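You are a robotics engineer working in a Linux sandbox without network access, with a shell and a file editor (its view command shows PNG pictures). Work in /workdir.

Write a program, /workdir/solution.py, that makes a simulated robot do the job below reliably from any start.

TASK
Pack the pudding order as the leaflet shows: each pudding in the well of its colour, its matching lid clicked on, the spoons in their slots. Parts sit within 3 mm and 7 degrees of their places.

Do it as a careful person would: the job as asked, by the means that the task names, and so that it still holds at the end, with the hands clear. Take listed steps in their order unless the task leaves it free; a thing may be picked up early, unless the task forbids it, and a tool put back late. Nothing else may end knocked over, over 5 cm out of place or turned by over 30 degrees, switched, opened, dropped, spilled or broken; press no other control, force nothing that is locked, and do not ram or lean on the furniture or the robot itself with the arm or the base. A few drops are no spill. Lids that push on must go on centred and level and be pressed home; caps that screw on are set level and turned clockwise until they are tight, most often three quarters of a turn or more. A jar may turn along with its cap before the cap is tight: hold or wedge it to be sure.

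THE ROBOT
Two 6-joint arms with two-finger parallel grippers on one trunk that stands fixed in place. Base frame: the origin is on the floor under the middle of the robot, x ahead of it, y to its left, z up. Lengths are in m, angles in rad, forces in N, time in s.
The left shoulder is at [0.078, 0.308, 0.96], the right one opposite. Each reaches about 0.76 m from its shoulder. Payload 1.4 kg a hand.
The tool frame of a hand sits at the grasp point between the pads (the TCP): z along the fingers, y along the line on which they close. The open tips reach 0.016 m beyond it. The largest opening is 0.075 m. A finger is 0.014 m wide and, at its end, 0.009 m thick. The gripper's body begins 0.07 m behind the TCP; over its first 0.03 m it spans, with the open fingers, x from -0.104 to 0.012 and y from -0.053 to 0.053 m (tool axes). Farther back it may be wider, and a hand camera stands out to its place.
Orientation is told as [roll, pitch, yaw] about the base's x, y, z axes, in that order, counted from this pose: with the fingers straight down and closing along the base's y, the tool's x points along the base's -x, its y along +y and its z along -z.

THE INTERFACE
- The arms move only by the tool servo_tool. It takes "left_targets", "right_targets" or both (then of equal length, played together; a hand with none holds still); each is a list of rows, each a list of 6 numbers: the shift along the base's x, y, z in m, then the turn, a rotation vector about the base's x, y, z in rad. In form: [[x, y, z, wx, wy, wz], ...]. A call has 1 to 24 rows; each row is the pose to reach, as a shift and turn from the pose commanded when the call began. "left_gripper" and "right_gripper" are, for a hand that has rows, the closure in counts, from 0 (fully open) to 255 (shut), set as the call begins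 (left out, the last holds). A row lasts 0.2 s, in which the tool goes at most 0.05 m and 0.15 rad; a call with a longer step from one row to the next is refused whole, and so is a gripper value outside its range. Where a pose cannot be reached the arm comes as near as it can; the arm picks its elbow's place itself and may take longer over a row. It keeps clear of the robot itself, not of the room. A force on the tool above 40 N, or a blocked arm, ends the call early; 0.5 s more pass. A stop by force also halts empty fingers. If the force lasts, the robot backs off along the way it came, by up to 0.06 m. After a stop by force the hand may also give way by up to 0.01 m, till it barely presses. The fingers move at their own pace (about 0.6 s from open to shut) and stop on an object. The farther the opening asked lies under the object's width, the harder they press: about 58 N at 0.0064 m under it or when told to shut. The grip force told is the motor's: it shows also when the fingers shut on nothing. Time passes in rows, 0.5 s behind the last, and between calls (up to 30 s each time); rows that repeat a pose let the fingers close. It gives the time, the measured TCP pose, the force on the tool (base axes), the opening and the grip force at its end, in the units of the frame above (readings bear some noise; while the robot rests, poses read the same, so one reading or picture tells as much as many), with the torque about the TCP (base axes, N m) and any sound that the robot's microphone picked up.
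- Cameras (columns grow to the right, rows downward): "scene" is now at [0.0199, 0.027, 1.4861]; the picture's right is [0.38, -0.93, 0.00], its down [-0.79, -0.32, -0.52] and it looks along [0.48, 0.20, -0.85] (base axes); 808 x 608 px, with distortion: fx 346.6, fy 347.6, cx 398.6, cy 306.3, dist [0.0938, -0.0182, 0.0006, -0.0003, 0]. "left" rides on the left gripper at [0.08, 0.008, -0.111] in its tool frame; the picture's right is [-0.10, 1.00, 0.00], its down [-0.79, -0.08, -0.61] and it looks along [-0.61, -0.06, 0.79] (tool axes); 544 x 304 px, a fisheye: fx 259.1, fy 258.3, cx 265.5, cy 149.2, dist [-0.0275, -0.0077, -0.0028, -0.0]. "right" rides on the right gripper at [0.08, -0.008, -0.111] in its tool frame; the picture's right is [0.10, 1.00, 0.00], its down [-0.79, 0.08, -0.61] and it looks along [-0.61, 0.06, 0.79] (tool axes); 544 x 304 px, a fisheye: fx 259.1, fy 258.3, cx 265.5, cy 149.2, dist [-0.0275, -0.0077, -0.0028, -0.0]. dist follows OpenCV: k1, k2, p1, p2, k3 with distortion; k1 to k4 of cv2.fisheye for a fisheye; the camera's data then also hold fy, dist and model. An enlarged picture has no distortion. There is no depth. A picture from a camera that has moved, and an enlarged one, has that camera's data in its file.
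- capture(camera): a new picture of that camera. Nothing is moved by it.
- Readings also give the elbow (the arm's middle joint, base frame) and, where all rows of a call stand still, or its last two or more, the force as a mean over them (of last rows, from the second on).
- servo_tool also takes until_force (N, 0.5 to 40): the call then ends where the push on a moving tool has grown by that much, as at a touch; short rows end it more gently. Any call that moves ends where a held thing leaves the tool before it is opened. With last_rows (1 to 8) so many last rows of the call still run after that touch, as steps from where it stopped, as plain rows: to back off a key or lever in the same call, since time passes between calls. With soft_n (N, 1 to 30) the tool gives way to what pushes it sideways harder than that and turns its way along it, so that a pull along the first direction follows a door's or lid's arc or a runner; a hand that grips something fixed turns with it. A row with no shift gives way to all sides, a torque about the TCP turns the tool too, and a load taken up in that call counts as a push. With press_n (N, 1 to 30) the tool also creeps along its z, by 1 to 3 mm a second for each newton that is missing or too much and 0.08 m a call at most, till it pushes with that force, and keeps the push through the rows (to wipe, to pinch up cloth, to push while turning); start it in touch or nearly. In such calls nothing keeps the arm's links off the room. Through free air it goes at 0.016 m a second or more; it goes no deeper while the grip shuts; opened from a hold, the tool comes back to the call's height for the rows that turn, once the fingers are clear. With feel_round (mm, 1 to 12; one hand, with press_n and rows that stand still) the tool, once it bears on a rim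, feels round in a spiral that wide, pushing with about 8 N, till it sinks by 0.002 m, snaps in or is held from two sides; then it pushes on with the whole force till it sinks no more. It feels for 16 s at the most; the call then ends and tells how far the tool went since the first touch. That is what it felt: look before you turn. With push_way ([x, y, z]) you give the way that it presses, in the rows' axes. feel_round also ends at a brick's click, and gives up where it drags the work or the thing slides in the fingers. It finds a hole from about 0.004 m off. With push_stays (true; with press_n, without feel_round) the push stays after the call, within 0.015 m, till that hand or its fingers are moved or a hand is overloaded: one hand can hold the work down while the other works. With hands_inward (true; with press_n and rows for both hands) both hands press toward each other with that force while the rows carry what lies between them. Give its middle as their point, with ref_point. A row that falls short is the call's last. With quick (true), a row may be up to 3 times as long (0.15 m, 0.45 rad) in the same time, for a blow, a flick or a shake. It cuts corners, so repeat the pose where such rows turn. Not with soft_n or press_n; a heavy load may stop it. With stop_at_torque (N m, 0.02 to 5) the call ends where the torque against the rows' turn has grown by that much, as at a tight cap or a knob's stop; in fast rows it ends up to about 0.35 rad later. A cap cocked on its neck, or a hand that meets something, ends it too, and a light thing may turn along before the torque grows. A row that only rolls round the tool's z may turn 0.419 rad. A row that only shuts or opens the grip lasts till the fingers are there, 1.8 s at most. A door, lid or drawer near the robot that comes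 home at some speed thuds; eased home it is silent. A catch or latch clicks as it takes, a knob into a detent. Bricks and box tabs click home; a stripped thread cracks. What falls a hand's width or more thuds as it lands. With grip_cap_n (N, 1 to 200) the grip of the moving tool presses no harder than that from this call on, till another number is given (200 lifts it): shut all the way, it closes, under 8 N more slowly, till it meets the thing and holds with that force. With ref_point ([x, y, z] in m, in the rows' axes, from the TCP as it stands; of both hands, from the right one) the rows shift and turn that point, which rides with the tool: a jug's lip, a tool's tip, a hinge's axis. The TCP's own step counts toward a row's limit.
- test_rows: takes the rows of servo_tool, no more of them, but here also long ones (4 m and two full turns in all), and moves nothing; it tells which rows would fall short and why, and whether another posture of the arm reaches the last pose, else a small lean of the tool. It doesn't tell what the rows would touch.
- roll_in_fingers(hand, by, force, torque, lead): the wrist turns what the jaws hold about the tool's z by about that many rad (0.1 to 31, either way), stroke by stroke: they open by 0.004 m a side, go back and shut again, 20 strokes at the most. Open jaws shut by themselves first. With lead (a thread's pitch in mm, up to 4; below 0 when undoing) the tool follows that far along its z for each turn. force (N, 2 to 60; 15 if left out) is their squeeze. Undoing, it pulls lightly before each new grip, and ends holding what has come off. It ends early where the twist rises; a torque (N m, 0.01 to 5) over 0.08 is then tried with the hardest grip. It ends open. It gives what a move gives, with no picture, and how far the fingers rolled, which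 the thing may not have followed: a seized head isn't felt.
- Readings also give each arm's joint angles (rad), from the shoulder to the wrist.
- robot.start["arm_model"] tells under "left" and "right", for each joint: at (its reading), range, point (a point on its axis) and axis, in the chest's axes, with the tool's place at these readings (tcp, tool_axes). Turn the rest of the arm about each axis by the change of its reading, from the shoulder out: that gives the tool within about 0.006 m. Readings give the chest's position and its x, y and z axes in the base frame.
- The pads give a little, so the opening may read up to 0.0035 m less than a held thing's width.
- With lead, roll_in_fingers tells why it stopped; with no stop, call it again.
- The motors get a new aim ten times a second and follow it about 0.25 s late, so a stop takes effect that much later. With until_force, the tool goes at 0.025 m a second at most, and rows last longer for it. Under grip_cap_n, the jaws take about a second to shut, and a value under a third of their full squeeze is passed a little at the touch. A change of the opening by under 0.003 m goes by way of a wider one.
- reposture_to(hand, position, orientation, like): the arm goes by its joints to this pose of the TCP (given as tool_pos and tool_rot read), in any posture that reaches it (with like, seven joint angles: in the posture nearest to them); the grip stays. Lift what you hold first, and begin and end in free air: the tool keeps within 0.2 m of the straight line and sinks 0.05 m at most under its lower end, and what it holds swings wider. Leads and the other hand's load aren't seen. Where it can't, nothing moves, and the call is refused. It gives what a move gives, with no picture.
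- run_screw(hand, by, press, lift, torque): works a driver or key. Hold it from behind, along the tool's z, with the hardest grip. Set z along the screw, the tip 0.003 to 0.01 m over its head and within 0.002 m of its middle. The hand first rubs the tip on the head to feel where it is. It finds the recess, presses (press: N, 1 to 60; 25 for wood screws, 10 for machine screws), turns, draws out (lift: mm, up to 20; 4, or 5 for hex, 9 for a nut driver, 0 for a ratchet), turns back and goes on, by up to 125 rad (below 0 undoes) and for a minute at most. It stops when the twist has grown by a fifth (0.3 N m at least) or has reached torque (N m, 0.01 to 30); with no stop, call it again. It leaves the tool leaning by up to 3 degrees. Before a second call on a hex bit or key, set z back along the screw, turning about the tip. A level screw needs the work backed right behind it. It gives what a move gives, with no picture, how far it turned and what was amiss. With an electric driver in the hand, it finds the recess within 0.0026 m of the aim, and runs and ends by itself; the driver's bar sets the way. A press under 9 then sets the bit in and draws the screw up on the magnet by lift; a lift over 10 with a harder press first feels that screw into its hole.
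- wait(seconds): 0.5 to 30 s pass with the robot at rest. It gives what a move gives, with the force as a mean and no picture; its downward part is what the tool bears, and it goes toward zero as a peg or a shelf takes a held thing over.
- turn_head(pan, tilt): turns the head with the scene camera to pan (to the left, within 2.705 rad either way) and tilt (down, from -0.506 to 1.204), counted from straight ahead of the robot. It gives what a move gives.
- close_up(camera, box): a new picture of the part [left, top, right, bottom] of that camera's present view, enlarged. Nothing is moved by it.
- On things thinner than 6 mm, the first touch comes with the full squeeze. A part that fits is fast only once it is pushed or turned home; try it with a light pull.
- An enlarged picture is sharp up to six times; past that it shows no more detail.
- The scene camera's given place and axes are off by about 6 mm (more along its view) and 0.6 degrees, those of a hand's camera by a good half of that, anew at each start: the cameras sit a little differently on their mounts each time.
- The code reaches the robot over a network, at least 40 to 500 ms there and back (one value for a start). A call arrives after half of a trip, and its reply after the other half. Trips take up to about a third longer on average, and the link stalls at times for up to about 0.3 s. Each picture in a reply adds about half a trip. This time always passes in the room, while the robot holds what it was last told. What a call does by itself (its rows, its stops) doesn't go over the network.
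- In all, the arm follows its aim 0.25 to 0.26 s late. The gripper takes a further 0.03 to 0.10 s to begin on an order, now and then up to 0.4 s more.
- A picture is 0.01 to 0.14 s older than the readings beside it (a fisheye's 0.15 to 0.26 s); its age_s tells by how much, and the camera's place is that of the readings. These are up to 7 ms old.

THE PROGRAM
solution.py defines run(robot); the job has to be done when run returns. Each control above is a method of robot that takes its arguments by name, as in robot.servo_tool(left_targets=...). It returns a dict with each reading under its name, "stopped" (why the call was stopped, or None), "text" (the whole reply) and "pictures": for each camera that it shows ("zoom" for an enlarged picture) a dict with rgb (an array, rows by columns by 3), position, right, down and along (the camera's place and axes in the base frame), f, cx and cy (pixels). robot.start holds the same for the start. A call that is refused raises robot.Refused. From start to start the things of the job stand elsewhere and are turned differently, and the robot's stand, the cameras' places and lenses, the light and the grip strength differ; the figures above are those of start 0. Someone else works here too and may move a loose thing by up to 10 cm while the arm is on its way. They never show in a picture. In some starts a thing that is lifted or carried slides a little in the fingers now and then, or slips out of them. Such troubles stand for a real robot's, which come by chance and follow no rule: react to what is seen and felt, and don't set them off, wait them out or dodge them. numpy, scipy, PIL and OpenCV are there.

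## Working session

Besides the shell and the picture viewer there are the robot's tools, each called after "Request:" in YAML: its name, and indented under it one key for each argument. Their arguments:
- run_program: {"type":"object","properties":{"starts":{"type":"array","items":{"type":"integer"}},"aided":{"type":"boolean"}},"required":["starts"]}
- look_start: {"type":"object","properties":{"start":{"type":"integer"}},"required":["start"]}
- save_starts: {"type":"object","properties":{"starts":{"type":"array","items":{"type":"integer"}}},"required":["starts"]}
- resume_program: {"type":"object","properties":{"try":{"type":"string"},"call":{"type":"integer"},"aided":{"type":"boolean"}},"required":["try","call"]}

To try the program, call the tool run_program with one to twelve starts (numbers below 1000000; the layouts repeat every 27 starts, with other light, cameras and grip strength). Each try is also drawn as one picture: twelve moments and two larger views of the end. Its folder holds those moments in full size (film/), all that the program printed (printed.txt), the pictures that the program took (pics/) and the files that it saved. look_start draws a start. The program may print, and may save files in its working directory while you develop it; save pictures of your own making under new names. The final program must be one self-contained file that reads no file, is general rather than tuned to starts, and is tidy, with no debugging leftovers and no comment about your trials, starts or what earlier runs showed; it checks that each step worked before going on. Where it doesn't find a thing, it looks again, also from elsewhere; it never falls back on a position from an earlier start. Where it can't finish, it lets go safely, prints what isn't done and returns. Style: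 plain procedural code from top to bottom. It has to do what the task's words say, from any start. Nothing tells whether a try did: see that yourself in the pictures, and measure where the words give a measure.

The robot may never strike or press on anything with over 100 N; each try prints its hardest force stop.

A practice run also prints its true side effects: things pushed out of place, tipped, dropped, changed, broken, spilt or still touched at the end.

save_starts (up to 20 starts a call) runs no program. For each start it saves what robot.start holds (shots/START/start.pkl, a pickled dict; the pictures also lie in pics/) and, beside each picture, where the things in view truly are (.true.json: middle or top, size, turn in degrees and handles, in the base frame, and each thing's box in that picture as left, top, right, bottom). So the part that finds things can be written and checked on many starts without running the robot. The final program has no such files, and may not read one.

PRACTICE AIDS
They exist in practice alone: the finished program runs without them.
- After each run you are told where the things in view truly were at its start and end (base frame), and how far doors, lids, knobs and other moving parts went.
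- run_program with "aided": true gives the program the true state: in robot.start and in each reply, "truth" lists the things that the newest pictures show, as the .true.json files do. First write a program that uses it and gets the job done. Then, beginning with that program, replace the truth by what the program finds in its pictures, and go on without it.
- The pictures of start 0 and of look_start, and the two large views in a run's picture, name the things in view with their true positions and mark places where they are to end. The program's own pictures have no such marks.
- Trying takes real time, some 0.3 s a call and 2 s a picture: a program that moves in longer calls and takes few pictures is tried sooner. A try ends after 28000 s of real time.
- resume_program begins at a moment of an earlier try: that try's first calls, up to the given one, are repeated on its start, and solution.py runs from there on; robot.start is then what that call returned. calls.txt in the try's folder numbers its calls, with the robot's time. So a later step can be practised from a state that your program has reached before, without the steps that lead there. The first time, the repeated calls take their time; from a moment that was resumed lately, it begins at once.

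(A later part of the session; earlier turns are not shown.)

```bash
cd /workdir; cat src/50_plan.py src/60_move.py
```

```text
# ---------------------------------------------------------------- reach and clearance

def strain(world, arm, tools):
    """0 for poses well within the arm's range, rising to 1 at its limits and above 1 beyond them."""
    posture = arm_posture(arm, reading_for(world, arm, tools))
    slack = np.minimum(posture["joints"] - JOINT_LOW, JOINT_HIGH - posture["joints"]).min(1)
    return np.maximum(0, np.maximum(1 - (posture["spare"] + 0.002) / 0.03, 1 - slack / 0.2))


def hand_spheres(opening):
    """The hand as spheres in the tool frame: x, y, z, radius, and 1 for those that may skim the board."""
    plate = [(-0.005, 0.016), (-0.013, 0.008), (-0.021, 0), (-0.029, -0.008), (-0.037, -0.016), (-0.045, -0.025),
             (-0.056, -0.033), (-0.067, -0.04), (-0.085, -0.046), (-0.104, -0.052), (-0.008, -0.002),
             (-0.014, -0.017), (-0.027, -0.032)] + [(0.006, z) for z in (0.016, 0.004, -0.01, -0.025, -0.04, -0.056)]
    spheres = [(x, side * (opening / 2 + thickness), z, 0, z > -0.012)
               for x, z in plate for side in (1, -1) for thickness in (0, max(0.009, 0.007 - 0.36 * z))]
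    spheres += [(x, y, -0.076, 0.015, 0) for x in (-0.09, -0.06, -0.03, -0.003) for y in (-0.04, 0, 0.04)]
    spheres += [(-0.044, 0, z, radius, 0) for z, radius in ((-0.115, 0.034), (-0.16, 0.036), (-0.21, 0.05))]
    spheres += [(x, 0, -0.111, 0.012, 0) for x in (0.025, 0.05)] + [(0.078, y, -0.111, 0.016, 0) for y in (0.008, -0.008)]
    return np.array(spheres)


def part_spheres(kind, grip):
    if kind == "spoon":
        spheres = [(0, 0, z, 0.005, 0) for z in np.arange(0.005, 0.07, 0.012)] + [(0, 0, 0.081, 0.012, 0)]
    else:
        rings = [(0.016, 0.007), (0.019, 0.03), (0.021, 0.054)] if kind == "cup" else [(0.024, 0.007)]
        spheres = [(x, y, z, 0.007, 0) for radius, z in rings for x, y in outline(radius, count=12)]
    spheres = np.array(spheres)
    return np.c_[placed(grip, spheres[:, :3]), spheres[:, 3:]]


def clearance(poses, tools, spheres, without=()):
    """For each tool pose, the least gap between these spheres and the room, counted up to 0.05."""
    points = tools[:, None, :3, 3] + spheres[:, :3] @ tools[:, :3, :3].transpose(0, 2, 1)
    height = points[..., 2] - BOARD_Z
    gaps = np.where((spheres[:, 4] > 0) & (height > 0), 0.05, height)
    if PLATE in poses:
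        gaps = np.minimum(gaps, LEAFLET_X + 0.3 * height - seen_from(poses[PLATE], points)[..., 0])
    for name in named(poses, "deck", *CARRIER, "stand", *PARTS):
        near = length(points - middle(poses, name)) < {"deck": np.inf, "plate": 0.2}.get(name[0], 0.11)
        if name not in without and near.any():
            gaps[near] = np.minimum(gaps[near], distance_to(name[0], seen_from(poses[name], points[near])))
    return np.minimum((gaps - spheres[:, 3]).min(1), 0.05)


# ---------------------------------------------------------------- grasps
# A site is a pose for a part and what holds it there. A station is how one arm, with one grasp, works at a site.

PICK_MARGIN, PUT_MARGIN = 0.011, 0.006
REGRASP_COST = 6


@functools.cache
def grasps(kind):
    """Ways to hold a part: the tool's pose in the part's frame, the width held, and a cost."""
    choices = []

    def add(point, yaw, degrees, width, cost):
        choices.append({"tool": pose_of(point, tool_axes(yaw, np.radians(degrees))), "width": width, "cost": cost})

    if kind == "cup":
        for degrees in (-30, -15, 0, 12, 22, 32, 42, 50, 58, 65):
            add([0, 0, 0.048 + 0.004 * (degrees > 45)], 0, degrees, 0.053, (abs(degrees - 15) / 30) ** 2)
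        for short, degrees in itertools.product((0.007, 0.013, 0.018, 0.023), (60, 65, 69, 72)):
            add([-short, 0, 0.054 + 0.016 * np.cos(np.radians(degrees))], 0, degrees, 0.053, 2 + 0.012 * (1000 * short) ** 2)
    if kind == "lid":
        for degrees in (-25, -18, -10, 0, 10, 18, 25, 32, 40, 50):
            corner = tool_axes(0, np.radians(degrees)) @ [0.006 if degrees >= 0 else -0.005, 0, 0.016]
            ahead = np.copysign(0.0055 * (1 - abs(degrees) / 50), degrees)
            add(np.array([-ahead, 0, 0.003]) - corner, 0, degrees, 0.06, (abs(degrees - 10) / 25) ** 2)
    if kind == "spoon":
        for degrees in (-20, -10, 0, 10, 20, 30, 40, 50, 58, 65, 72):
            point = np.array([0, 0, 0.079]) - tool_axes(np.pi / 2, np.radians(degrees)) @ [-0.001, 0, 0.007]
            add(point, np.pi / 2, degrees, 0.003, (abs(degrees - 10) / 35) ** 2)
        for degrees, skew in itertools.product((45, 60, 70, 78), (0, -0.2, 0.2, -0.4, 0.4)):
            add([0, 0, 0.08] - tool_axes(skew, np.radians(degrees)) @ UP * 0.009, skew, degrees, 0.022, 7 + 20 * skew ** 2)
    return choices


def opening_for(grasp, margin):
    return min(FULL_OPENING, grasp["width"] + 2 * margin)


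def depth_in(holder):
    """How far a part must rise to come free of its holder."""
    return {"stand": 0.028, "slot": 0.028, "well": 0.024, "cup": 0.007}[holder[0]] if holder else 0.0


def stations(world, poses, name, site, margin):
    """The best station at a site for each arm and grasp, among the turns that the part's symmetry allows."""
    kind, found = name[0], []
    without = [name, site["holder"], ("well", name[1]) if site["holder"] else None]
    for arm in ARMS:
        if kind == "spoon":
            spins = [0, np.pi]
        else:
            outward = (site["pose"][:3, 3] - ARM_BASE[arm]) @ site["pose"][:3, :3]
            spins = np.arctan2(outward[1], outward[0]) + np.radians(np.arange(-180, 180, 15))
        frames = np.array([site["pose"] @ spin(angle) for angle in spins])
        for grasp in grasps(kind):
            spheres = hand_spheres(opening_for(grasp, margin))

            def rate(tools, shifts):
                tried = np.concatenate([shifted(tools, shift) for shift in shifts])
                load = strain(world, arm, tried).reshape(len(shifts), -1).max(0)
                gap = np.zeros(len(tools))
                if (load < 1).any():
                    gaps = clearance(poses, tried[np.tile(load < 1, len(shifts))], spheres, without)
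                    gap[load < 1] = gaps.reshape(len(shifts), -1).min(0)
                return np.where(gap > 0.001, 5 * load ** 3 + 8 * np.maximum(0, 1 - gap / 0.016) ** 2, np.inf)

            tools = frames @ grasp["tool"]
            joints = arm_posture(arm, tools)["joints"]
            costs = rate(tools, [0 * UP, (depth_in(site["holder"]) + 0.012) * UP])
            costs += 0.15 * joints[:, 5] ** 2 + 0.5 * joints[:, 4] ** 2
            best = {"cost": np.inf}
            for number in np.argsort(costs)[:4]:
                if costs[number] < best["cost"]:
                    back = -tools[number, :3, 2]
                    ways = np.array([UP, unit(UP + back), back])
                    extra = 0.5 * rate(tools[[number] * 3], [0.02 * ways, 0.045 * ways]) + (0, 0.05, 0.1)
                    if costs[number] + extra.min() < best["cost"]:
                        best = {"cost": costs[number] + extra.min(), "arm": arm, "grasp": grasp, "site": site,
                                "turn": spin(spins[number]), "way": ways[extra.argmin()]}
            found.append(best)
    return found


def best_transfer(name, picks, puts):
    """The cheapest arm and grasp that serve at both sites."""
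    costs = [pick["cost"] + put["cost"] + grasp["cost"] for pick, put, grasp in zip(picks, puts, grasps(name[0]) * 2)]
    number = int(np.argmin(costs))
    return {"cost": costs[number], "name": name, "pick": picks[number], "put": puts[number]}


def site_in(poses, holder):
    height = {"stand": 0.0, "slot": FLOOR, "well": FLOOR, "cup": LID_SEAT}[holder[0]]
    return {"pose": poses[holder] @ pose_of(UP * height), "holder": holder}


def site_of(world, name):
    return {"pose": world["poses"][name], "holder": world["holder"][name]}


def next_spoon(world, spoons, slots):
    """The spoon and slot that come first in the cheapest order of filling these slots."""
    def scene(waiting, filled):
        poses = {name: pose for name, pose in world["poses"].items() if name not in spoons or name in waiting}
        return {**poses, **{("spoon", slot): site_in(poses, slot)["pose"] for slot in filled}}

    @functools.cache
    def picks(spoon, waiting):
        return stations(world, scene(waiting, ()), spoon, site_of(world, spoon), PICK_MARGIN)

    @functools.cache
    def puts(slot, filled):
        return stations(world, scene((), filled), ("spoon", None), site_in(world["poses"], slot), PUT_MARGIN)

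    @functools.cache
    def cheapest(waiting, free):
        options = [(0.0, None, None)] * (not waiting or not free)
        for spoon, slot in itertools.product(waiting, free):
            beside = tuple(other for other in waiting if length(middle(world["poses"], other) - middle(world["poses"], spoon)) < 0.2)
            first = best_transfer(spoon, picks(spoon, beside), puts(slot, tuple(other for other in slots if other not in free)))
            rest = cheapest(tuple(other for other in waiting if other != spoon), tuple(other for other in free if other != slot))
            options.append((min(first["cost"], 100 + len(waiting)) + rest[0], spoon, slot))
        return min(options, key=lambda option: option[0])

    return cheapest(tuple(spoons), tuple(slots))[1:]


def spare_sites(world, name):
    """Places to set a part down on the way: empty stands for a spoon, else the roomiest spots on the board."""
    poses = world["poses"]
    if name[0] == "spoon":
        return [site_in(poses, stand) for stand in named(poses, "stand") if stand not in world["holder"].values()]
    xs, ys = (np.arange(low + 0.045, high - 0.045, 0.01) for low, high in (BOARD_X, BOARD_Y))
    spots = placed(poses[PLATE], [(x, y, 0.005) for x in xs for y in ys])
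    room = np.min([distance_to(other[0], seen_from(poses[other], spots))
                   for other in named(poses, "deck", "plate", "stand", *PARTS)], 0)
    sites = []
    while room.max() > 0.045 and len(sites) < 10:
        sites.append({"pose": pose_of([*spots[room.argmax(), :2], BOARD_Z]), "holder": None})
        room[length(spots - spots[room.argmax()]) < 0.07] = 0
    return sites


def plan_transfer(world, name, holder):
    """The next transfer that brings a part to this holder. It may only take the part to a spare site from which
    another grasp or the other arm does better, or take a loose part out of the way."""
    poses = world["poses"]

    def picks(part, scene):
        return stations(world, scene, part, site_of(world, part), PICK_MARGIN)

    def picking_cost(scene):
        return min(pick["cost"] + grasp["cost"] for pick, grasp in zip(picks(name, scene), grasps(name[0]) * 2))

    own, puts = picks(name, poses), stations(world, poses, name, site_in(poses, holder), PUT_MARGIN)
    best = best_transfer(name, own, puts)
    for site in spare_sites(world, name) if best["cost"] > REGRASP_COST else ():
        there = stations(world, poses, name, site, PICK_MARGIN)
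        first = best_transfer(name, own, there)
        first["cost"] += REGRASP_COST + best_transfer(name, there, puts)["cost"]
        best = min(best, first, key=lambda plan: plan["cost"])
    for other in named(poses, "cup", "lid") if best["cost"] > REGRASP_COST else ():
        if other == name or world["holder"][other] or length(middle(poses, other) - middle(poses, name)) > 0.25:
            continue
        bar = picking_cost(poses) - REGRASP_COST
        if picking_cost({key: pose for key, pose in poses.items() if key != other}) < bar:
            aside, options = picks(other, poses), []
            for site in spare_sites(world, other):
                first = best_transfer(other, aside, stations(world, poses, other, site, PICK_MARGIN))
                options.append({**first, "cost": first["cost"] + picking_cost({**poses, other: site["pose"]})})
            return min((plan for plan in options if plan["cost"] < bar), key=lambda plan: plan["cost"], default=best)
    return best
# ---------------------------------------------------------------- moving

class Setback(Exception):
    """A step did not work out; the job goes on from a fresh look."""


def servo(robot, world, arm, rows, opening=None):
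    order = {arm + "_targets": np.asarray(rows).tolist()}
    if opening is not None:
        order[arm + "_gripper"] = int(round(255 * (1 - opening / FULL_OPENING)))
    reply = robot.servo_tool(**order)
    take_readings(world, reply)
    if "snap" in (reply.get("heard") or ""):
        world["snapped"].add(world[arm]["holds"])
    if reply["stopped"]:
        raise Setback(f"the {arm} arm was stopped: {reply['stopped']}")
    if world[arm]["holds"] and world[arm]["opening"] < EMPTY_OPENING:
        raise Setback("it has slipped out of the fingers")


def between(arm, start, end, shares):
    """Tool poses on a straight line. The yaw goes round the way that the wrist allows, and apart from the tilt."""
    def yaw(tool):
        outward = tool[:3, 3] - ARM_BASE[arm]
        azimuth = np.arctan2(outward[1], outward[0])
        return azimuth + wrapped(heading(tool) - azimuth)

    shares, swing = np.asarray(shares)[:, None], yaw(end) - yaw(start)
    twist = twist_between(start, nudged(end, np.r_[0, 0, 0, -swing * UP]))
    tools = nudged(np.tile(start, (len(shares), 1, 1)), shares * twist)
    return nudged(tools, shares * np.r_[0, 0, 0, swing * UP])


def path_through(world, arm, corners, speed):
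    """Poses, a row apart, on straight lines through these corners. The path slows down at each corner and
    bends toward the shoulder where the arm would be stretched."""
    path = [world["poses"]["hand", arm]]
    for corner in corners:
        dense = between(arm, path[-1], corner, np.linspace(0, 1, 9))
        steps = np.array([twist_between(*pair) for pair in zip(dense, dense[1:])])
        count = int(np.ceil(max(length(steps[:, :3]).sum() / (0.2 * speed), length(steps[:, 3:]).sum() / 0.14) * 1.25))
        ramp = np.minimum(np.arange(1, count + 2), np.arange(count + 1, 0, -1)).clip(max=max(1, count / 5))
        path += [path[-1]] * (len(path) > 1) + list(between(arm, path[-1], corner, np.cumsum(ramp) / ramp.sum()))
    path = np.array(path)
    spare = arm_posture(arm, reading_for(world, arm, path))["spare"]
    from_ends = np.maximum(0, length(path[:, None, :3, 3] - path[[0, -1], :3, 3]) - 0.03)
    missing = (np.maximum(spare[[0, -1]], -0.001) + 0.3 * from_ends).min(1).clip(max=0.015) - spare
    path[1:] = shifted(path, 1.1 * np.maximum(0, missing)[:, None] * unit((ARM_BASE[arm] - path[:, :3, 3]) * (1, 1, 0)))[1:]
    return path


def glide(robot, world, arm, corners, opening=None, speed=0.22):
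    """Go through these poses. Tells whether the arm kept up."""
    readings = reading_for(world, arm, path_through(world, arm, corners, speed))
    for first in range(0, len(readings) - 1, 21):
        rows = [twist_between(readings[first], row) for row in readings[first + 1:first + 22]]
        servo(robot, world, arm, rows, None if first else opening)
        behind = twist_between(world[arm]["reading"], readings[first + len(rows)])
        if length(behind[:3]) > 0.03 or length(behind[3:]) > 0.15:
            return False
    return True


def route(world, arm, goal, opening):
    """Corners of a way to a pose: up, across as low as is safe, and down."""
    poses, hand = world["poses"], world[arm]
    start, spheres = poses["hand", arm], hand_spheres(opening)
    if hand["holds"]:
        spheres = np.vstack([spheres, part_spheres(hand["holds"][0], hand["grip"])])
    best = (np.inf, [goal])
    for level in np.arange(min(start[2, 3], goal[2, 3]), BOARD_Z + 0.28, 0.012):
        if level < best[0]:
            corners = [shifted(end, UP * (level - end[2, 3])) for end in (start, goal) if level > end[2, 3] + 0.005] + [goal]
            path = path_through(world, arm, corners, 0.07)
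            gaps = clearance(poses, path, spheres, [hand["holds"]])
            aside = length(path[:, None, :2, 3] - path[[0, -1], :2, 3])
            wanted = np.where(path[:, 2, 3] > level - 0.006, 0.024, (gaps[[0, -1]] + 0.3 * aside).min(1).clip(max=0.024))
            cost = level + 20 * max(0, (wanted - gaps).max()) + 0.2 * max(0, strain(world, arm, path).max() - 0.9)
            best = min(best, (cost, corners), key=lambda option: option[0])
    return best[1]


def travel(robot, world, arm, goal, opening=None):
    for _ in range(3):
        if glide(robot, world, arm, route(world, arm, goal, max(world[arm]["opening"], opening or 0)), opening):
            return
    raise Setback(f"the {arm} arm does not get there")


def park(robot, world, arm):
    """Fold the arm away to its side, out of the other's way and of the scene camera's sight."""
    azimuth = np.radians(75) * np.sign(ARM_BASE[arm][1])
    spot = pose_of(ARM_BASE[arm] + turn(UP * azimuth) @ [0.195, 0, 0.03], tool_axes(azimuth, 0.07))
    if length(world["poses"]["hand", arm][:3, 3] - spot[:3, 3]) > 0.05:
        travel(robot, world, arm, spot)


def home_in(robot, world, arm, goal, within, point=(0, 0, 0)):
    """Correct the soft arm until a point of the tool frame is that near its place for the goal pose."""
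    for rounds_left in (3, 2, 1, 0):
        tool = world["poses"]["hand", arm]
        off, twist = placed(goal, point) - placed(tool, point), twist_between(tool, goal)
        if not rounds_left or (length(off / within) < 1 and length(twist[3:]) < 0.025):
            return off
        twist[3:] *= 0.6
        twist[:3] = 0.8 * off - np.cross(twist[3:], tool[:3, :3] @ point)
        twist /= max(1, length(twist[:3]) / 0.01, length(twist[3:]) / 0.1)
        servo(robot, world, arm, [twist, twist])


def push_down(robot, world, arm, distance, sideways=(0, 0)):
    """Aim that far down, slowly. Gives how far the tool stays behind its aim, which is what it presses with."""
    before, count = world[arm]["reading"][2, 3], int(np.ceil(abs(distance) / 0.006))
    servo(robot, world, arm, np.outer(np.arange(1, count + 1) / count, [*sideways, -distance, 0, 0, 0]))
    return distance - (before - world[arm]["reading"][2, 3])
```

```bash
cd /workdir; cat src/70_job.py; cat dbg.py build.sh dev.py lg.sh seg.sh
```

```text
# ---------------------------------------------------------------- picking and placing

def corners_of(pose, kind):
    half = 0.012 if kind == "spoon" else 0.03
    return placed(pose, [(x, y, z) for x in (-half, half) for y in (-half, half) for z in (0, HEIGHT[kind])])


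def release(robot, world, station):
    """Open the fingers a little and draw the hand back."""
    arm, hand = station["arm"], world[station["arm"]]
    hand["holds"] = None
    servo(robot, world, arm, [np.zeros(6)], opening_for(station["grasp"], PUT_MARGIN))
    glide(robot, world, arm, [shifted(world["poses"]["hand", arm], station["way"] * 0.05)], speed=0.1)


def pick(robot, world, name, station):
    arm, grasp, hand, poses = station["arm"], station["grasp"], world[station["arm"]], world["poses"]
    planned, holder = poses[name], world["holder"][name]

    def tool(distance):
        return shifted(poses[name] @ station["turn"] @ grasp["tool"], station["way"] * distance)

    standoff = 0.06 if name[0] == "lid" else 0.045
    if not hand["calibrated"]:
        travel(robot, world, arm, shifted(tool(standoff), UP * 0.04), FULL_OPENING)
        calibrate_mount(robot, world, arm)
        look(robot, world, arm, corners_of(planned, name[0]), name)
    travel(robot, world, arm, tool(standoff), opening_for(grasp, PICK_MARGIN))
    for _ in range(3):
        seen = look(robot, world, arm, corners_of(poses[name], name[0]), name)
        if name not in seen and holder not in seen:
            raise Setback("it is not where it was seen")
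        if length(poses[name][:3, 3] - planned[:3, 3]) > 0.012:
            raise Setback("it has been moved")
        off = twist_between(poses["hand", arm], tool(standoff))
        if length(np.cross(off[:3], station["way"])) < 0.01 and length(off[3:]) < 0.04:
            break
        glide(robot, world, arm, [tool(standoff)])
    glide(robot, world, arm, [tool(0.035), tool(0.002)], speed=0.08)
    if length(home_in(robot, world, arm, tool(0), 0.0025)) > 0.006:
        release(robot, world, station)
        raise Setback("the fingers do not get to it")
    grip = inverse(poses["hand", arm]) @ poses[name] @ station["turn"]
    servo(robot, world, arm, [np.zeros(6)], 0.0)
    if hand["opening"] < EMPTY_OPENING or abs(hand["opening"] - grasp["width"]) > 0.006:
        release(robot, world, station)
        raise Setback("the fingers did not close on it")
    grip[1, 3] -= placed(grip, grasp["tool"][:3, 3])[1]
    hand.update(holds=name, grip=grip)
    world["holder"][name] = ("hand", arm)
    glide(robot, world, arm, [shifted(poses["hand", arm], UP * (depth_in(holder) + 0.02))], speed=0.08)


def press_home(robot, world, arm, name, seat):
    """Lower the held part onto its seat, press lightly and ease off again. Tells whether it got there."""
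    must_snap = name[0] == "lid" and seat[2, 3] > BOARD_Z + LID_SEAT
    limit, pressing = 0.04 if must_snap else 0.025, 0.0
    for _ in range(6):
        off = seat[:3, 3] - world["poses"][name][:3, 3]
        arrived = name in world["snapped"] if must_snap else off[2] > -0.003 and pressing > 0.004
        if arrived or pressing > limit - 0.004:
            break
        pressing += push_down(robot, world, arm, np.clip(0.01 - off[2], 0.006, limit - pressing), 0.7 * off[:2].clip(-0.002, 0.002))
    if pressing > 0.004:
        push_down(robot, world, arm, -pressing)
    return name in world["snapped"] if must_snap else seat[2, 3] - world["poses"][name][2, 3] > -0.007


def put(robot, world, name, station):
    arm, hand, poses, holder = station["arm"], world[station["arm"]], world["poses"], station["site"]["holder"]
    mouth, within = depth_in(holder), {"spoon": 0.0012, "cup": 0.002, "lid": 0.001}[name[0]] if holder else 0.005

    def seat(height=0.0):
        return shifted((site_in(poses, holder) if holder else station["site"])["pose"] @ station["turn"], UP * height)

    def tool(height):
        return seat(height) @ inverse(hand["grip"])

    travel(robot, world, arm, tool(mouth + 0.022))
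    for attempt in range(6):
        points = np.vstack([corners_of(poses[name], name[0]), ball(seat()[:3, 3], 0.04), ball(seat(-0.03)[:3, 3], 0.04)])
        seen = look(robot, world, arm, points, holder)
        off = twist_between(poses[name], seat(mouth + 0.022))
        if name in seen and (not holder or holder in seen) and length(off[:2]) < 0.012 and length(off[3:]) < 0.06:
            glide(robot, world, arm, [tool(mouth + 0.008)], speed=0.06)
            home_in(robot, world, arm, tool(mouth + 0.005), (within, within, 0.006), hand["grip"][:3, 3])
            if press_home(robot, world, arm, name, seat()):
                poses[name], world["holder"][name] = seat(), holder
                return release(robot, world, station)
            glide(robot, world, arm, [shifted(poses["hand", arm], UP * (seat(mouth + 0.025)[2, 3] - poses[name][2, 3]))], speed=0.08)
        else:
            glide(robot, world, arm, [tool(mouth + 0.022 + 0.015 * (name not in seen) * (attempt % 2 == 0))], speed=0.1)
    raise Setback("it does not go into its place" if name in seen else "it is not seen in the hand")


def still_held(robot, world, arm):
    """Whether the hand still has its part. One that it has lost is noted as lying below."""
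    hand, name = world[arm], world[arm]["holds"]
    if name:
        take_readings(world, robot.wait(seconds=1))
    if name and hand["opening"] < EMPTY_OPENING:
        hand["holds"], world["holder"][name] = None, None
        world["poses"][name] = pose_of([*middle(world["poses"], name)[:2], BOARD_Z])
    return bool(hand["holds"])


def let_go(robot, world, station):
    """Lower the held part until it rests on whatever is below, and leave it there."""
    arm, name, pressing = station["arm"], world[station["arm"]]["holds"], 0.0
    while pressing < 0.018 and world["poses"][name][2, 3] > BOARD_Z - 0.02:
        pressing += push_down(robot, world, arm, 0.012)
    push_down(robot, world, arm, -pressing)
    world["holder"][name] = None
    release(robot, world, station)


def transfer(robot, world, plan):
    """Carry a part over. If it will not go in, it is taken back to where it came from."""
    name, arm = plan["name"], plan["pick"]["arm"]
    try:
        pick(robot, world, name, plan["pick"])
        put(robot, world, name, plan["put"])
    except Setback:
        try:
            if still_held(robot, world, arm):
                put(robot, world, name, plan["pick"])
        except Setback:
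            if still_held(robot, world, arm):
                let_go(robot, world, plan["pick"])
        raise


# ---------------------------------------------------------------- the job

ORDER = [("spoon", number) for number in range(4)] + [(kind, flavour) for kind in ("cup", "lid") for flavour in WELLS]
HOME = {"spoon": "slot", "cup": "well", "lid": "cup"}


def note_done(world, seen):
    """Count those of these parts as done that sit in their places as they should."""
    poses = world["poses"]
    for name in named(seen, *PARTS):
        holder = world["holder"][name]
        if holder and holder[0] == HOME[name[0]]:
            off = middle(poses, name) - middle({name: site_in(poses, holder)["pose"]}, name)
            if name in world["snapped"] if name[0] == "lid" else length(off) < 0.003 and lean(poses[name]) < np.radians(6):
                world["done"].add(name)


def check_seat(robot, world, arm, name):
    note_done(world, look(robot, world, arm, corners_of(world["poses"][name], name[0]), name))
    if name not in world["done"]:
        raise Setback("it is not seen to sit right")


def do_next(robot, world, waiting, failures):
    poses, name = world["poses"], waiting[0]
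    holder = (HOME[name[0]], name[1])
    if name[0] == "spoon":
        slots = [slot for slot in named(poses, "slot") if slot not in [world["holder"][done] for done in world["done"]]]
        name, holder = next_spoon(world, named(waiting, "spoon"), slots)
    try:
        if name not in poses:
            raise Setback("it is not found")
        plan = plan_transfer(world, name, holder)
        if plan["cost"] == np.inf:
            raise Setback("it is out of reach")
        transfer(robot, world, plan)
        if plan["put"]["site"]["holder"] == holder:
            check_seat(robot, world, plan["put"]["arm"], name)
    except Setback as setback:
        failures[name] += 1
        print(*name, setback)


def run(robot):
    world = new_world(robot.start)
    for arm in ARMS:
        park(robot, world, arm)
    find_carrier(robot, world)
    for number in range(4):
        world["poses"]["spoon", number], world["holder"]["spoon", number] = world["poses"]["stand", number], ("stand", number)
    failures = dict.fromkeys(ORDER, 0)
    for _ in range(30):
        for arm in ARMS:
            park(robot, world, arm)
        note_done(world, survey(robot, world))
        waiting = [name for name in ORDER if name not in world["done"] and failures[name] < 3
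                   and (name[0] != "lid" or ("cup", name[1]) in world["done"])]
        if not waiting:
            break
        do_next(robot, world, waiting, failures)
    print("not done:", [name for name in ORDER if name not in world["done"]])


# ================= DEV ONLY =================
import pickle, time, traceback, copy
LOG=open('say.txt','w'); FITS=[]; ST={'t':0,'pic':0,'world':None,'calls':0,'real':time.time()}
def say(*a): print(f"[{ST['calls']} {ST['t']:.0f}]",*a,file=LOG,flush=True)
def mm(v): return np.round(np.asarray(v)*1000,1).tolist()
def dg(v): return np.round(np.degrees(v),1).tolist()
def nm(n): return f"{n[0]}:{n[1]}" if n else None
class Spy:
    def __init__(s,r): s.r=r; s.start=r.start; s.Refused=r.Refused
    def __getattr__(s,k):
        def call(**kw):
            ST['calls']+=1
            rep=getattr(s.r,k)(**kw)
            ST['t']=rep.get('time',ST['t'])
            if k=='close_up': ST['pic']+=1
            if 'truth' in rep and k=='close_up': ST['truth']=rep['truth']
            if k=='wait': say('  wait',mm(rep['left_gripper_width']),mm(rep['right_gripper_width']),rep.get('heard'))
            if k=='servo_tool':
                a='left' if 'left_targets' in kw else 'right'; rows=np.array(kw[a+'_targets']); h=ST['world'][a]
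                got=twist_between(h['reading'],read_pose(rep,a))
                ex={x:y for x,y in rep.items() if x not in s.start and 'mean' not in x and 'allow' not in x and x not in('truth',)}
                say('  servo',a[0],len(rows),'cmd',mm(rows[-1,:3]),dg(rows[-1,3:]),'miss',mm(got[:3]-rows[-1,:3]),dg(got[3:]-rows[-1,3:]),'F',rep[a+'_wrist_force'],'w',mm(rep[a+'_gripper_width']),rep[a+'_finger_force'],{x:y for x,y in kw.items() if 'targets' not in x} or '',rep['stopped'] or '',ex or '')
            return rep
        return call
def wrap(name):
    def deco(f):
        old=globals()[name]; globals()[name]=lambda *a,**k: f(old,*a,**k)
    return deco
@wrap('new_world')
def _(old,*a): ST['world']=old(*a); return ST['world']
@wrap('close_up')
def _(old,*a): v=old(*a); v['id']=ST['pic']; return v
@wrap('fit')
def _(old,poses,views,names,movers,sweeps=()):
    sv=lambda v:{k:x for k,x in v.items() if k!='image'}
    rec=dict(call=ST['calls'],poses=dict(poses),views=[sv(v) for v in views],names=list(names),movers=copy.deepcopy(movers),sweeps=[(v['id'],list(g),s) for v,g,s in sweeps])
    out=old(poses,views,names,movers,sweeps); rec.update(out=out[0],support=out[1],truth=ST.get('truth'),reading={a:ST['world'][a]['reading'] for a in ARMS}); FITS.append(rec); ST['fit']=rec; ST['movers']=movers
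    return out
def sup(rec,least=15): return ' '.join(f"{c[0]}/{n[0][:2]}{str(n[1])[:3]}={v[1]/v[0]:.2f}" for (c,n),v in rec['support'].items() if v[0]>least and (n[0] in PARTS or n[0]=='finger'))
@wrap('look')
def _(old,robot,world,arm,points,target=None,**k):
    held=world[arm]['holds']; g=world[arm]['grip']; out=old(robot,world,arm,points,target,**k); r=ST['fit']; H=('hand',arm)
    d=twist_between(r['poses'][H],r['out'][H]); b=twist_between(world[arm]['reading'],world['poses'][H]); s=''
    if target in r['poses']: e=twist_between(r['poses'][target],r['out'][target]); s+=f" target {mm(e[:3])} {dg(e[3:])}"
    if held: e=twist_between(g,inverse(r['out'][H])@r['out'][held]); s+=f" inhand {mm(e[:3])} {dg(e[3:])}"
    fx=named(r['names'],*CARRIER,'stand')
    say('LOOK',f'fit{len(FITS)-1}',arm[0],nm(target),'ok' if out else 'FAIL','hand',mm(d[:3]),dg(d[3:]),'bias',mm(b[:3]),dg(b[3:]),s,'fix',[round(float(backing(r['support'],v['camera'][1],fx)),2) for v in r['views']],sup(r))
    return out
@wrap('calibrate_mount')
def _(old,robot,world,arm): old(robot,world,arm); say('MOUNT',f'fit{len(FITS)-1}',arm,world[arm]['calibrated'],mm(world[arm]['mount'][:3,3]-world[arm]['given mount'][:3,3]),sup(ST['fit']))
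@wrap('survey')
def _(old,robot,world):
    n=len(FITS); out=old(robot,world); r=FITS[n]; P=world['poses']
    say('SURVEY',f'fit{n}','fits',len(FITS)-n,'carrier',round(backing(r['support'],'scene',named(P,'well','slot')),2),sup(r),'unconfirmed',[nm(x) for x in named(P,*PARTS) if x not in out],'new',{nm(x):mm(P[x][:2,3]) for x in out if x not in r['poses'] or length(P[x][:3,3]-r['poses'][x][:3,3])>0.005})
    return out
def st(s): return (s['arm'][0],round(np.degrees(np.arccos(-s['grasp']['tool'][2,2]))),s['grasp']['width'],'spin',dg(heading(s['site']['pose']@s['turn']@s['grasp']['tool'])),'cost',round(s['cost'],1),nm(s['site']['holder']))
@wrap('pick')
def _(old,robot,world,name,s): say('PICK',nm(name),*st(s),mm(world['poses'][name][:3,3]),'real',round(time.time()-ST['real'])); return old(robot,world,name,s)
@wrap('put')
def _(old,robot,world,name,s): say('PUT',nm(name),*st(s)); return old(robot,world,name,s)
@wrap('home_in')
def _(old,*a,**k): c=ST['calls']; o=old(*a,**k); say(' homed',mm(o),'in',ST['calls']-c); return o
@wrap('check_seat')
def _(old,robot,world,arm,name):
    try: old(robot,world,arm,name)
    finally:
        P=world['poses']; say(' SEAT',nm(name),mm(middle(P,name)-middle({name:site_in(P,world['holder'][name])['pose']},name)),dg(lean(P[name])),name in world['done'])
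@wrap('do_next')
def _(old,robot,world,waiting,failures):
    n=sum(failures.values()); old(robot,world,waiting,failures); pickle.dump(FITS,open('fits.pkl','wb'))
    if sum(failures.values())>n: say('SETBACK',{nm(k):v for k,v in failures.items() if v})
_init=Setback.__init__
def _say(s,*a): say('RAISE',*a); Exception.__init__(s,*a)
Setback.__init__=_say
def guarded(old,robot):
    try: old(Spy(robot))
    except Exception: say(traceback.format_exc()); print(traceback.format_exc()[-200:])
    finally:
        say('END real',round(time.time()-ST['real']),'cpu',round(time.process_time())); pickle.dump(FITS,open('fits.pkl','wb')); pickle.dump(ST['world'],open('world.pkl','wb'))
wrap('run')(guarded)
#!/bin/bash
# build.sh [final]
if [ "$1" = final ]; then cat src/*.py > solution.py; else cat src/*.py dbg.py $1 > solution.py; fi
python3 -m py_compile solution.py && wc -l solution.py
"""offline helpers"""
import glob, pickle, json, sys, time
import numpy as np, cv2
from mont import mont
exec(compile(''.join(open(f).read() for f in sorted(glob.glob('src/*.py'))),'all','exec'))
def as_view(p,cam):
    return {"camera":("camera",cam),"given":camera_pose(p),"f":p["f"],"centre":np.array([p["cx"],p["cy"]]),"image":cv2.GaussianBlur(p["rgb"].astype(np.float32)+8,(0,0),0.8),"rgb":p["rgb"]}
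def undist(p,cam,f,size,aim=(0,0)):
    c=np.array(size)/2-f*np.array(aim); x,y=np.meshgrid((np.arange(size[0])-c[0])/f,(np.arange(size[1])-c[1])/f); r=np.hypot(x,y)+1e-9
    b=np.arctan(r) if p['model']=='fisheye' else r; b=b*(1+p['dist'][0]*b*b+p['dist'][1]*b**4)
    im=cv2.remap(p['rgb'],(p['cx']+p['f']*x/r*b).astype('f4'),(p['cy']+p['fy']*y/r*b).astype('f4'),cv2.INTER_CUBIC)
    return as_view({**p,'rgb':im,'f':f,'cx':c[0],'cy':c[1]},cam)
def overlay(poses,view,names,k=2):
    im=cv2.resize(view['rgb'] if 'rgb' in view else np.clip(view['image']-8,0,255).astype('u1'),None,fx=k,fy=k,interpolation=cv2.INTER_CUBIC)
    for n in names:
        for m in nearby_edges(poses,view,n,0.001):
            good=((np.abs(m['offsets'])<1.2)&(m['merits']>0)).any(1)
            for u,g in zip(m['pixels'],good): cv2.circle(im,tuple(np.round((u+.5)*k-.5).astype(int).tolist()),2 if k>=2 else 1,(0,255,255) if g else (255,0,0),-1)
    return im
def read_pose(r,a): return pose_of(r[a+'_tool_pos'],Rotation.from_euler('xyz',r[a+'_tool_rot']).as_matrix()@POINTING_DOWN)
import os
def rundir(k):
    k=str(k)
    if k.startswith('runs'): return k
    q=k.split('.'); return sorted(glob.glob(f'runs/{int(q[0]):03d}_'+(f'start{q[1]}' if len(q)>1 else '*')))[0]
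_c={}
def fits(k):
    if k not in _c: _c[k]=pickle.load(open(rundir(k)+'/fits.pkl','rb'))
    return _c[k]
def load(k,i):
    r=dict(fits(k)[i]); Z=sorted(glob.glob(rundir(k)+'/pics/*_zoom.png'),key=lambda f:int(os.path.basename(f).split('_')[0])); V=[]
    for v in r['views']:
        rgb=cv2.imread(Z[v['id']-1])[...,::-1].copy(); V.append({**v,'rgb':rgb,'image':cv2.GaussianBlur(rgb.astype(np.float32)+8,(0,0),0.8)})
    r['views']=V
    def nrm(p):
        u,_,vt=np.linalg.svd(p[:3,:3]); return pose_of(p[:3,3],u@vt if np.abs(p[:3,:3]@p[:3,:3].T-np.eye(3)).max()<0.3 else spin(heading(p))[:3,:3])
    r['poses']={k:nrm(p) for k,p in r['poses'].items()}; r['out']={k:nrm(p) for k,p in r['out'].items()}
    r['movers']=[{**m,'frame':nrm(m['frame'])} for m in r['movers']]
    return r
import copy
def refit(r):
    by={v['id']:v for v in r['views']}
    return fit(r['poses'],r['views'],r['names'],copy.deepcopy(r['movers']),[(by[i],g,s) for i,g,s in r['sweeps']])
def crop(im,P,v,c,rad,k=2):
    u=project(P,v,np.array([c]))[0]*k; s=int(k*v['f']*rad/seen_from(P[v['camera']],np.array(c))[2])
    return cv2.getRectSubPix(im,(2*s,2*s),(float(u[0]),float(u[1])))
#!/bin/bash
# lg.sh run pattern  : compact log
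grep -vE "^\[[0-9 ]*\] +(servo|homed)" runs/$1*/say.txt | sed 's/np.float64//g; s/, /,/g'
#!/bin/bash
# seg.sh rundir-prefix pattern n [width]
awk -v p="$2" '$0~p{f=1} f' runs/$1*/say.txt | sed 's/, /,/g; s/np.float64//g' | cut -c1-${4:-260} | head -$3
```

```bash
cd /workdir; ls runs; ls runs/013_start41; head -c 2500 runs/013_start41/calls.txt; echo; cat kin.py | head -60
```

```text
003_start2
004_start2
005_start2
006_start0
007_start14
008_start0
009_start0
009_start7
010_start0
011_start31
011_start36
012_start14
013_start39
013_start41
calls.txt
film
film.png
fits.pkl
pics
printed.txt
say.txt
solution.py
world.pkl
1 3.3 s servo_tool
2 6.8 s servo_tool
3 7.1 s close_up
4 9.5 s close_up
5 10.9 s close_up
6 11.3 s close_up
7 40.4 s servo_tool
8 40.6 s close_up
9 41.1 s close_up
10 41.5 s close_up
11 46.2 s servo_tool
12 46.5 s close_up
13 46.9 s close_up
14 50.2 s servo_tool
15 51.3 s servo_tool
16 52.5 s servo_tool
17 53.6 s servo_tool
18 55.4 s servo_tool
19 58.4 s servo_tool
20 58.6 s close_up
21 59.0 s close_up
22 62.4 s servo_tool
23 63.5 s servo_tool
24 65.3 s servo_tool
25 66.8 s servo_tool
26 68.0 s servo_tool
27 69.2 s servo_tool
28 70.9 s servo_tool
29 71.2 s close_up
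30 71.5 s close_up
31 77.8 s servo_tool
32 79.2 s servo_tool
33 79.4 s close_up
34 79.8 s close_up
35 95.8 s servo_tool
36 97.6 s servo_tool
37 97.8 s close_up
38 98.2 s close_up
39 102.0 s servo_tool
40 103.2 s servo_tool
41 104.4 s servo_tool
42 106.2 s servo_tool
43 110.9 s servo_tool
44 111.2 s close_up
45 111.5 s close_up
46 114.9 s servo_tool
47 116.7 s servo_tool
48 118.2 s servo_tool
49 119.4 s servo_tool
50 120.5 s servo_tool
51 122.3 s servo_tool
52 122.6 s close_up
53 122.9 s close_up
54 129.6 s servo_tool
55 131.2 s servo_tool
56 131.4 s close_up
57 131.8 s close_up
58 147.9 s servo_tool
59 149.1 s servo_tool
60 149.3 s close_up
61 149.7 s close_up
62 153.0 s servo_tool
63 154.1 s servo_tool
64 155.9 s servo_tool
65 160.4 s servo_tool
66 160.6 s close_up
67 161.0 s close_up
68 164.5 s servo_tool
69 165.7 s servo_tool
70 166.8 s servo_tool
71 168.6 s servo_tool
72 170.1 s servo_tool
73 171.3 s servo_tool
74 172.4 s servo_tool
75 174.2 s servo_tool
76 174.4 s close_up
77 174.8 s close_up
78 181.6 s servo_tool
79 182.7 s servo_tool
80 183.0 s close_up
81 183.4 s close_up
82 195.3 s servo_tool
83 196.4 s servo_tool
84 196.7 s close_up
85 197.1 s close_up
86 200.4 s servo_tool
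87 201.5 s servo_tool
88 203.3 s servo_tool
89 207.6 s servo_tool
90 207.9 s close_up
91 208.2 s close_up
92 212.1 s servo_tool
93 213.2 s servo_tool
94 215.0 s servo_tool
95 216.5 s servo_tool
96 217.7 s servo_tool
97 218.8 s servo_tool
98 220.6 s servo_tool
99 220.8 s close_up
100 221.2 s close_up
101 227.7 s servo_tool
102 228.9 s servo_tool
103 229.2 s close_up
104 229.5 s close_up
105 240.6 s servo_tool
106 240.9 s close_up
107 241.4 s close_up
108 246.4 s servo_tool
109 246.7 s close_up
110 249.4 s servo_tool
111 250.6 s servo_tool
112 252.2 s servo_tool
113 253.6 s servo_tool
114 257.3 s servo_tool
115 257.6 s close_up
116 260.3 s servo_tool
117 262.1 s servo_tool
118 263.6 s servo_tool
119 265.0 s servo_tool
import numpy as np
from scipy.spatial.transform import Rotation as Rot
DOWN=np.diag([-1.,1.,-1.])
def rotv(v): return Rot.from_rotvec(v).as_matrix()
def logv(R): return Rot.from_matrix(R).as_rotvec()
def rpy2R(r): return Rot.from_euler('xyz',r).as_matrix()@DOWN
def R2rpy(R): return Rot.from_matrix(R@DOWN.T).as_euler('xyz')
def fk(model,q,chest=np.array([0,0,0.96])):
    R=np.eye(3); t=np.zeros(3); pts=[]; axs=[]
    for i in range(7):
        a=np.array(model['axis'][i]); p=np.array(model['point'][i])
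        if not a.any(): continue
        a=a/np.linalg.norm(a)
        pts.append(R@p+t+chest); axs.append(R@a)
        Q=rotv(a*(q[i]-model['at'][i]))
        t=t+R@(p-Q@p); R=R@Q
    return R@np.array(model['tcp'])+t+chest, R@np.array(model['tool_axes']).T, np.array(pts), np.array(axs)
```

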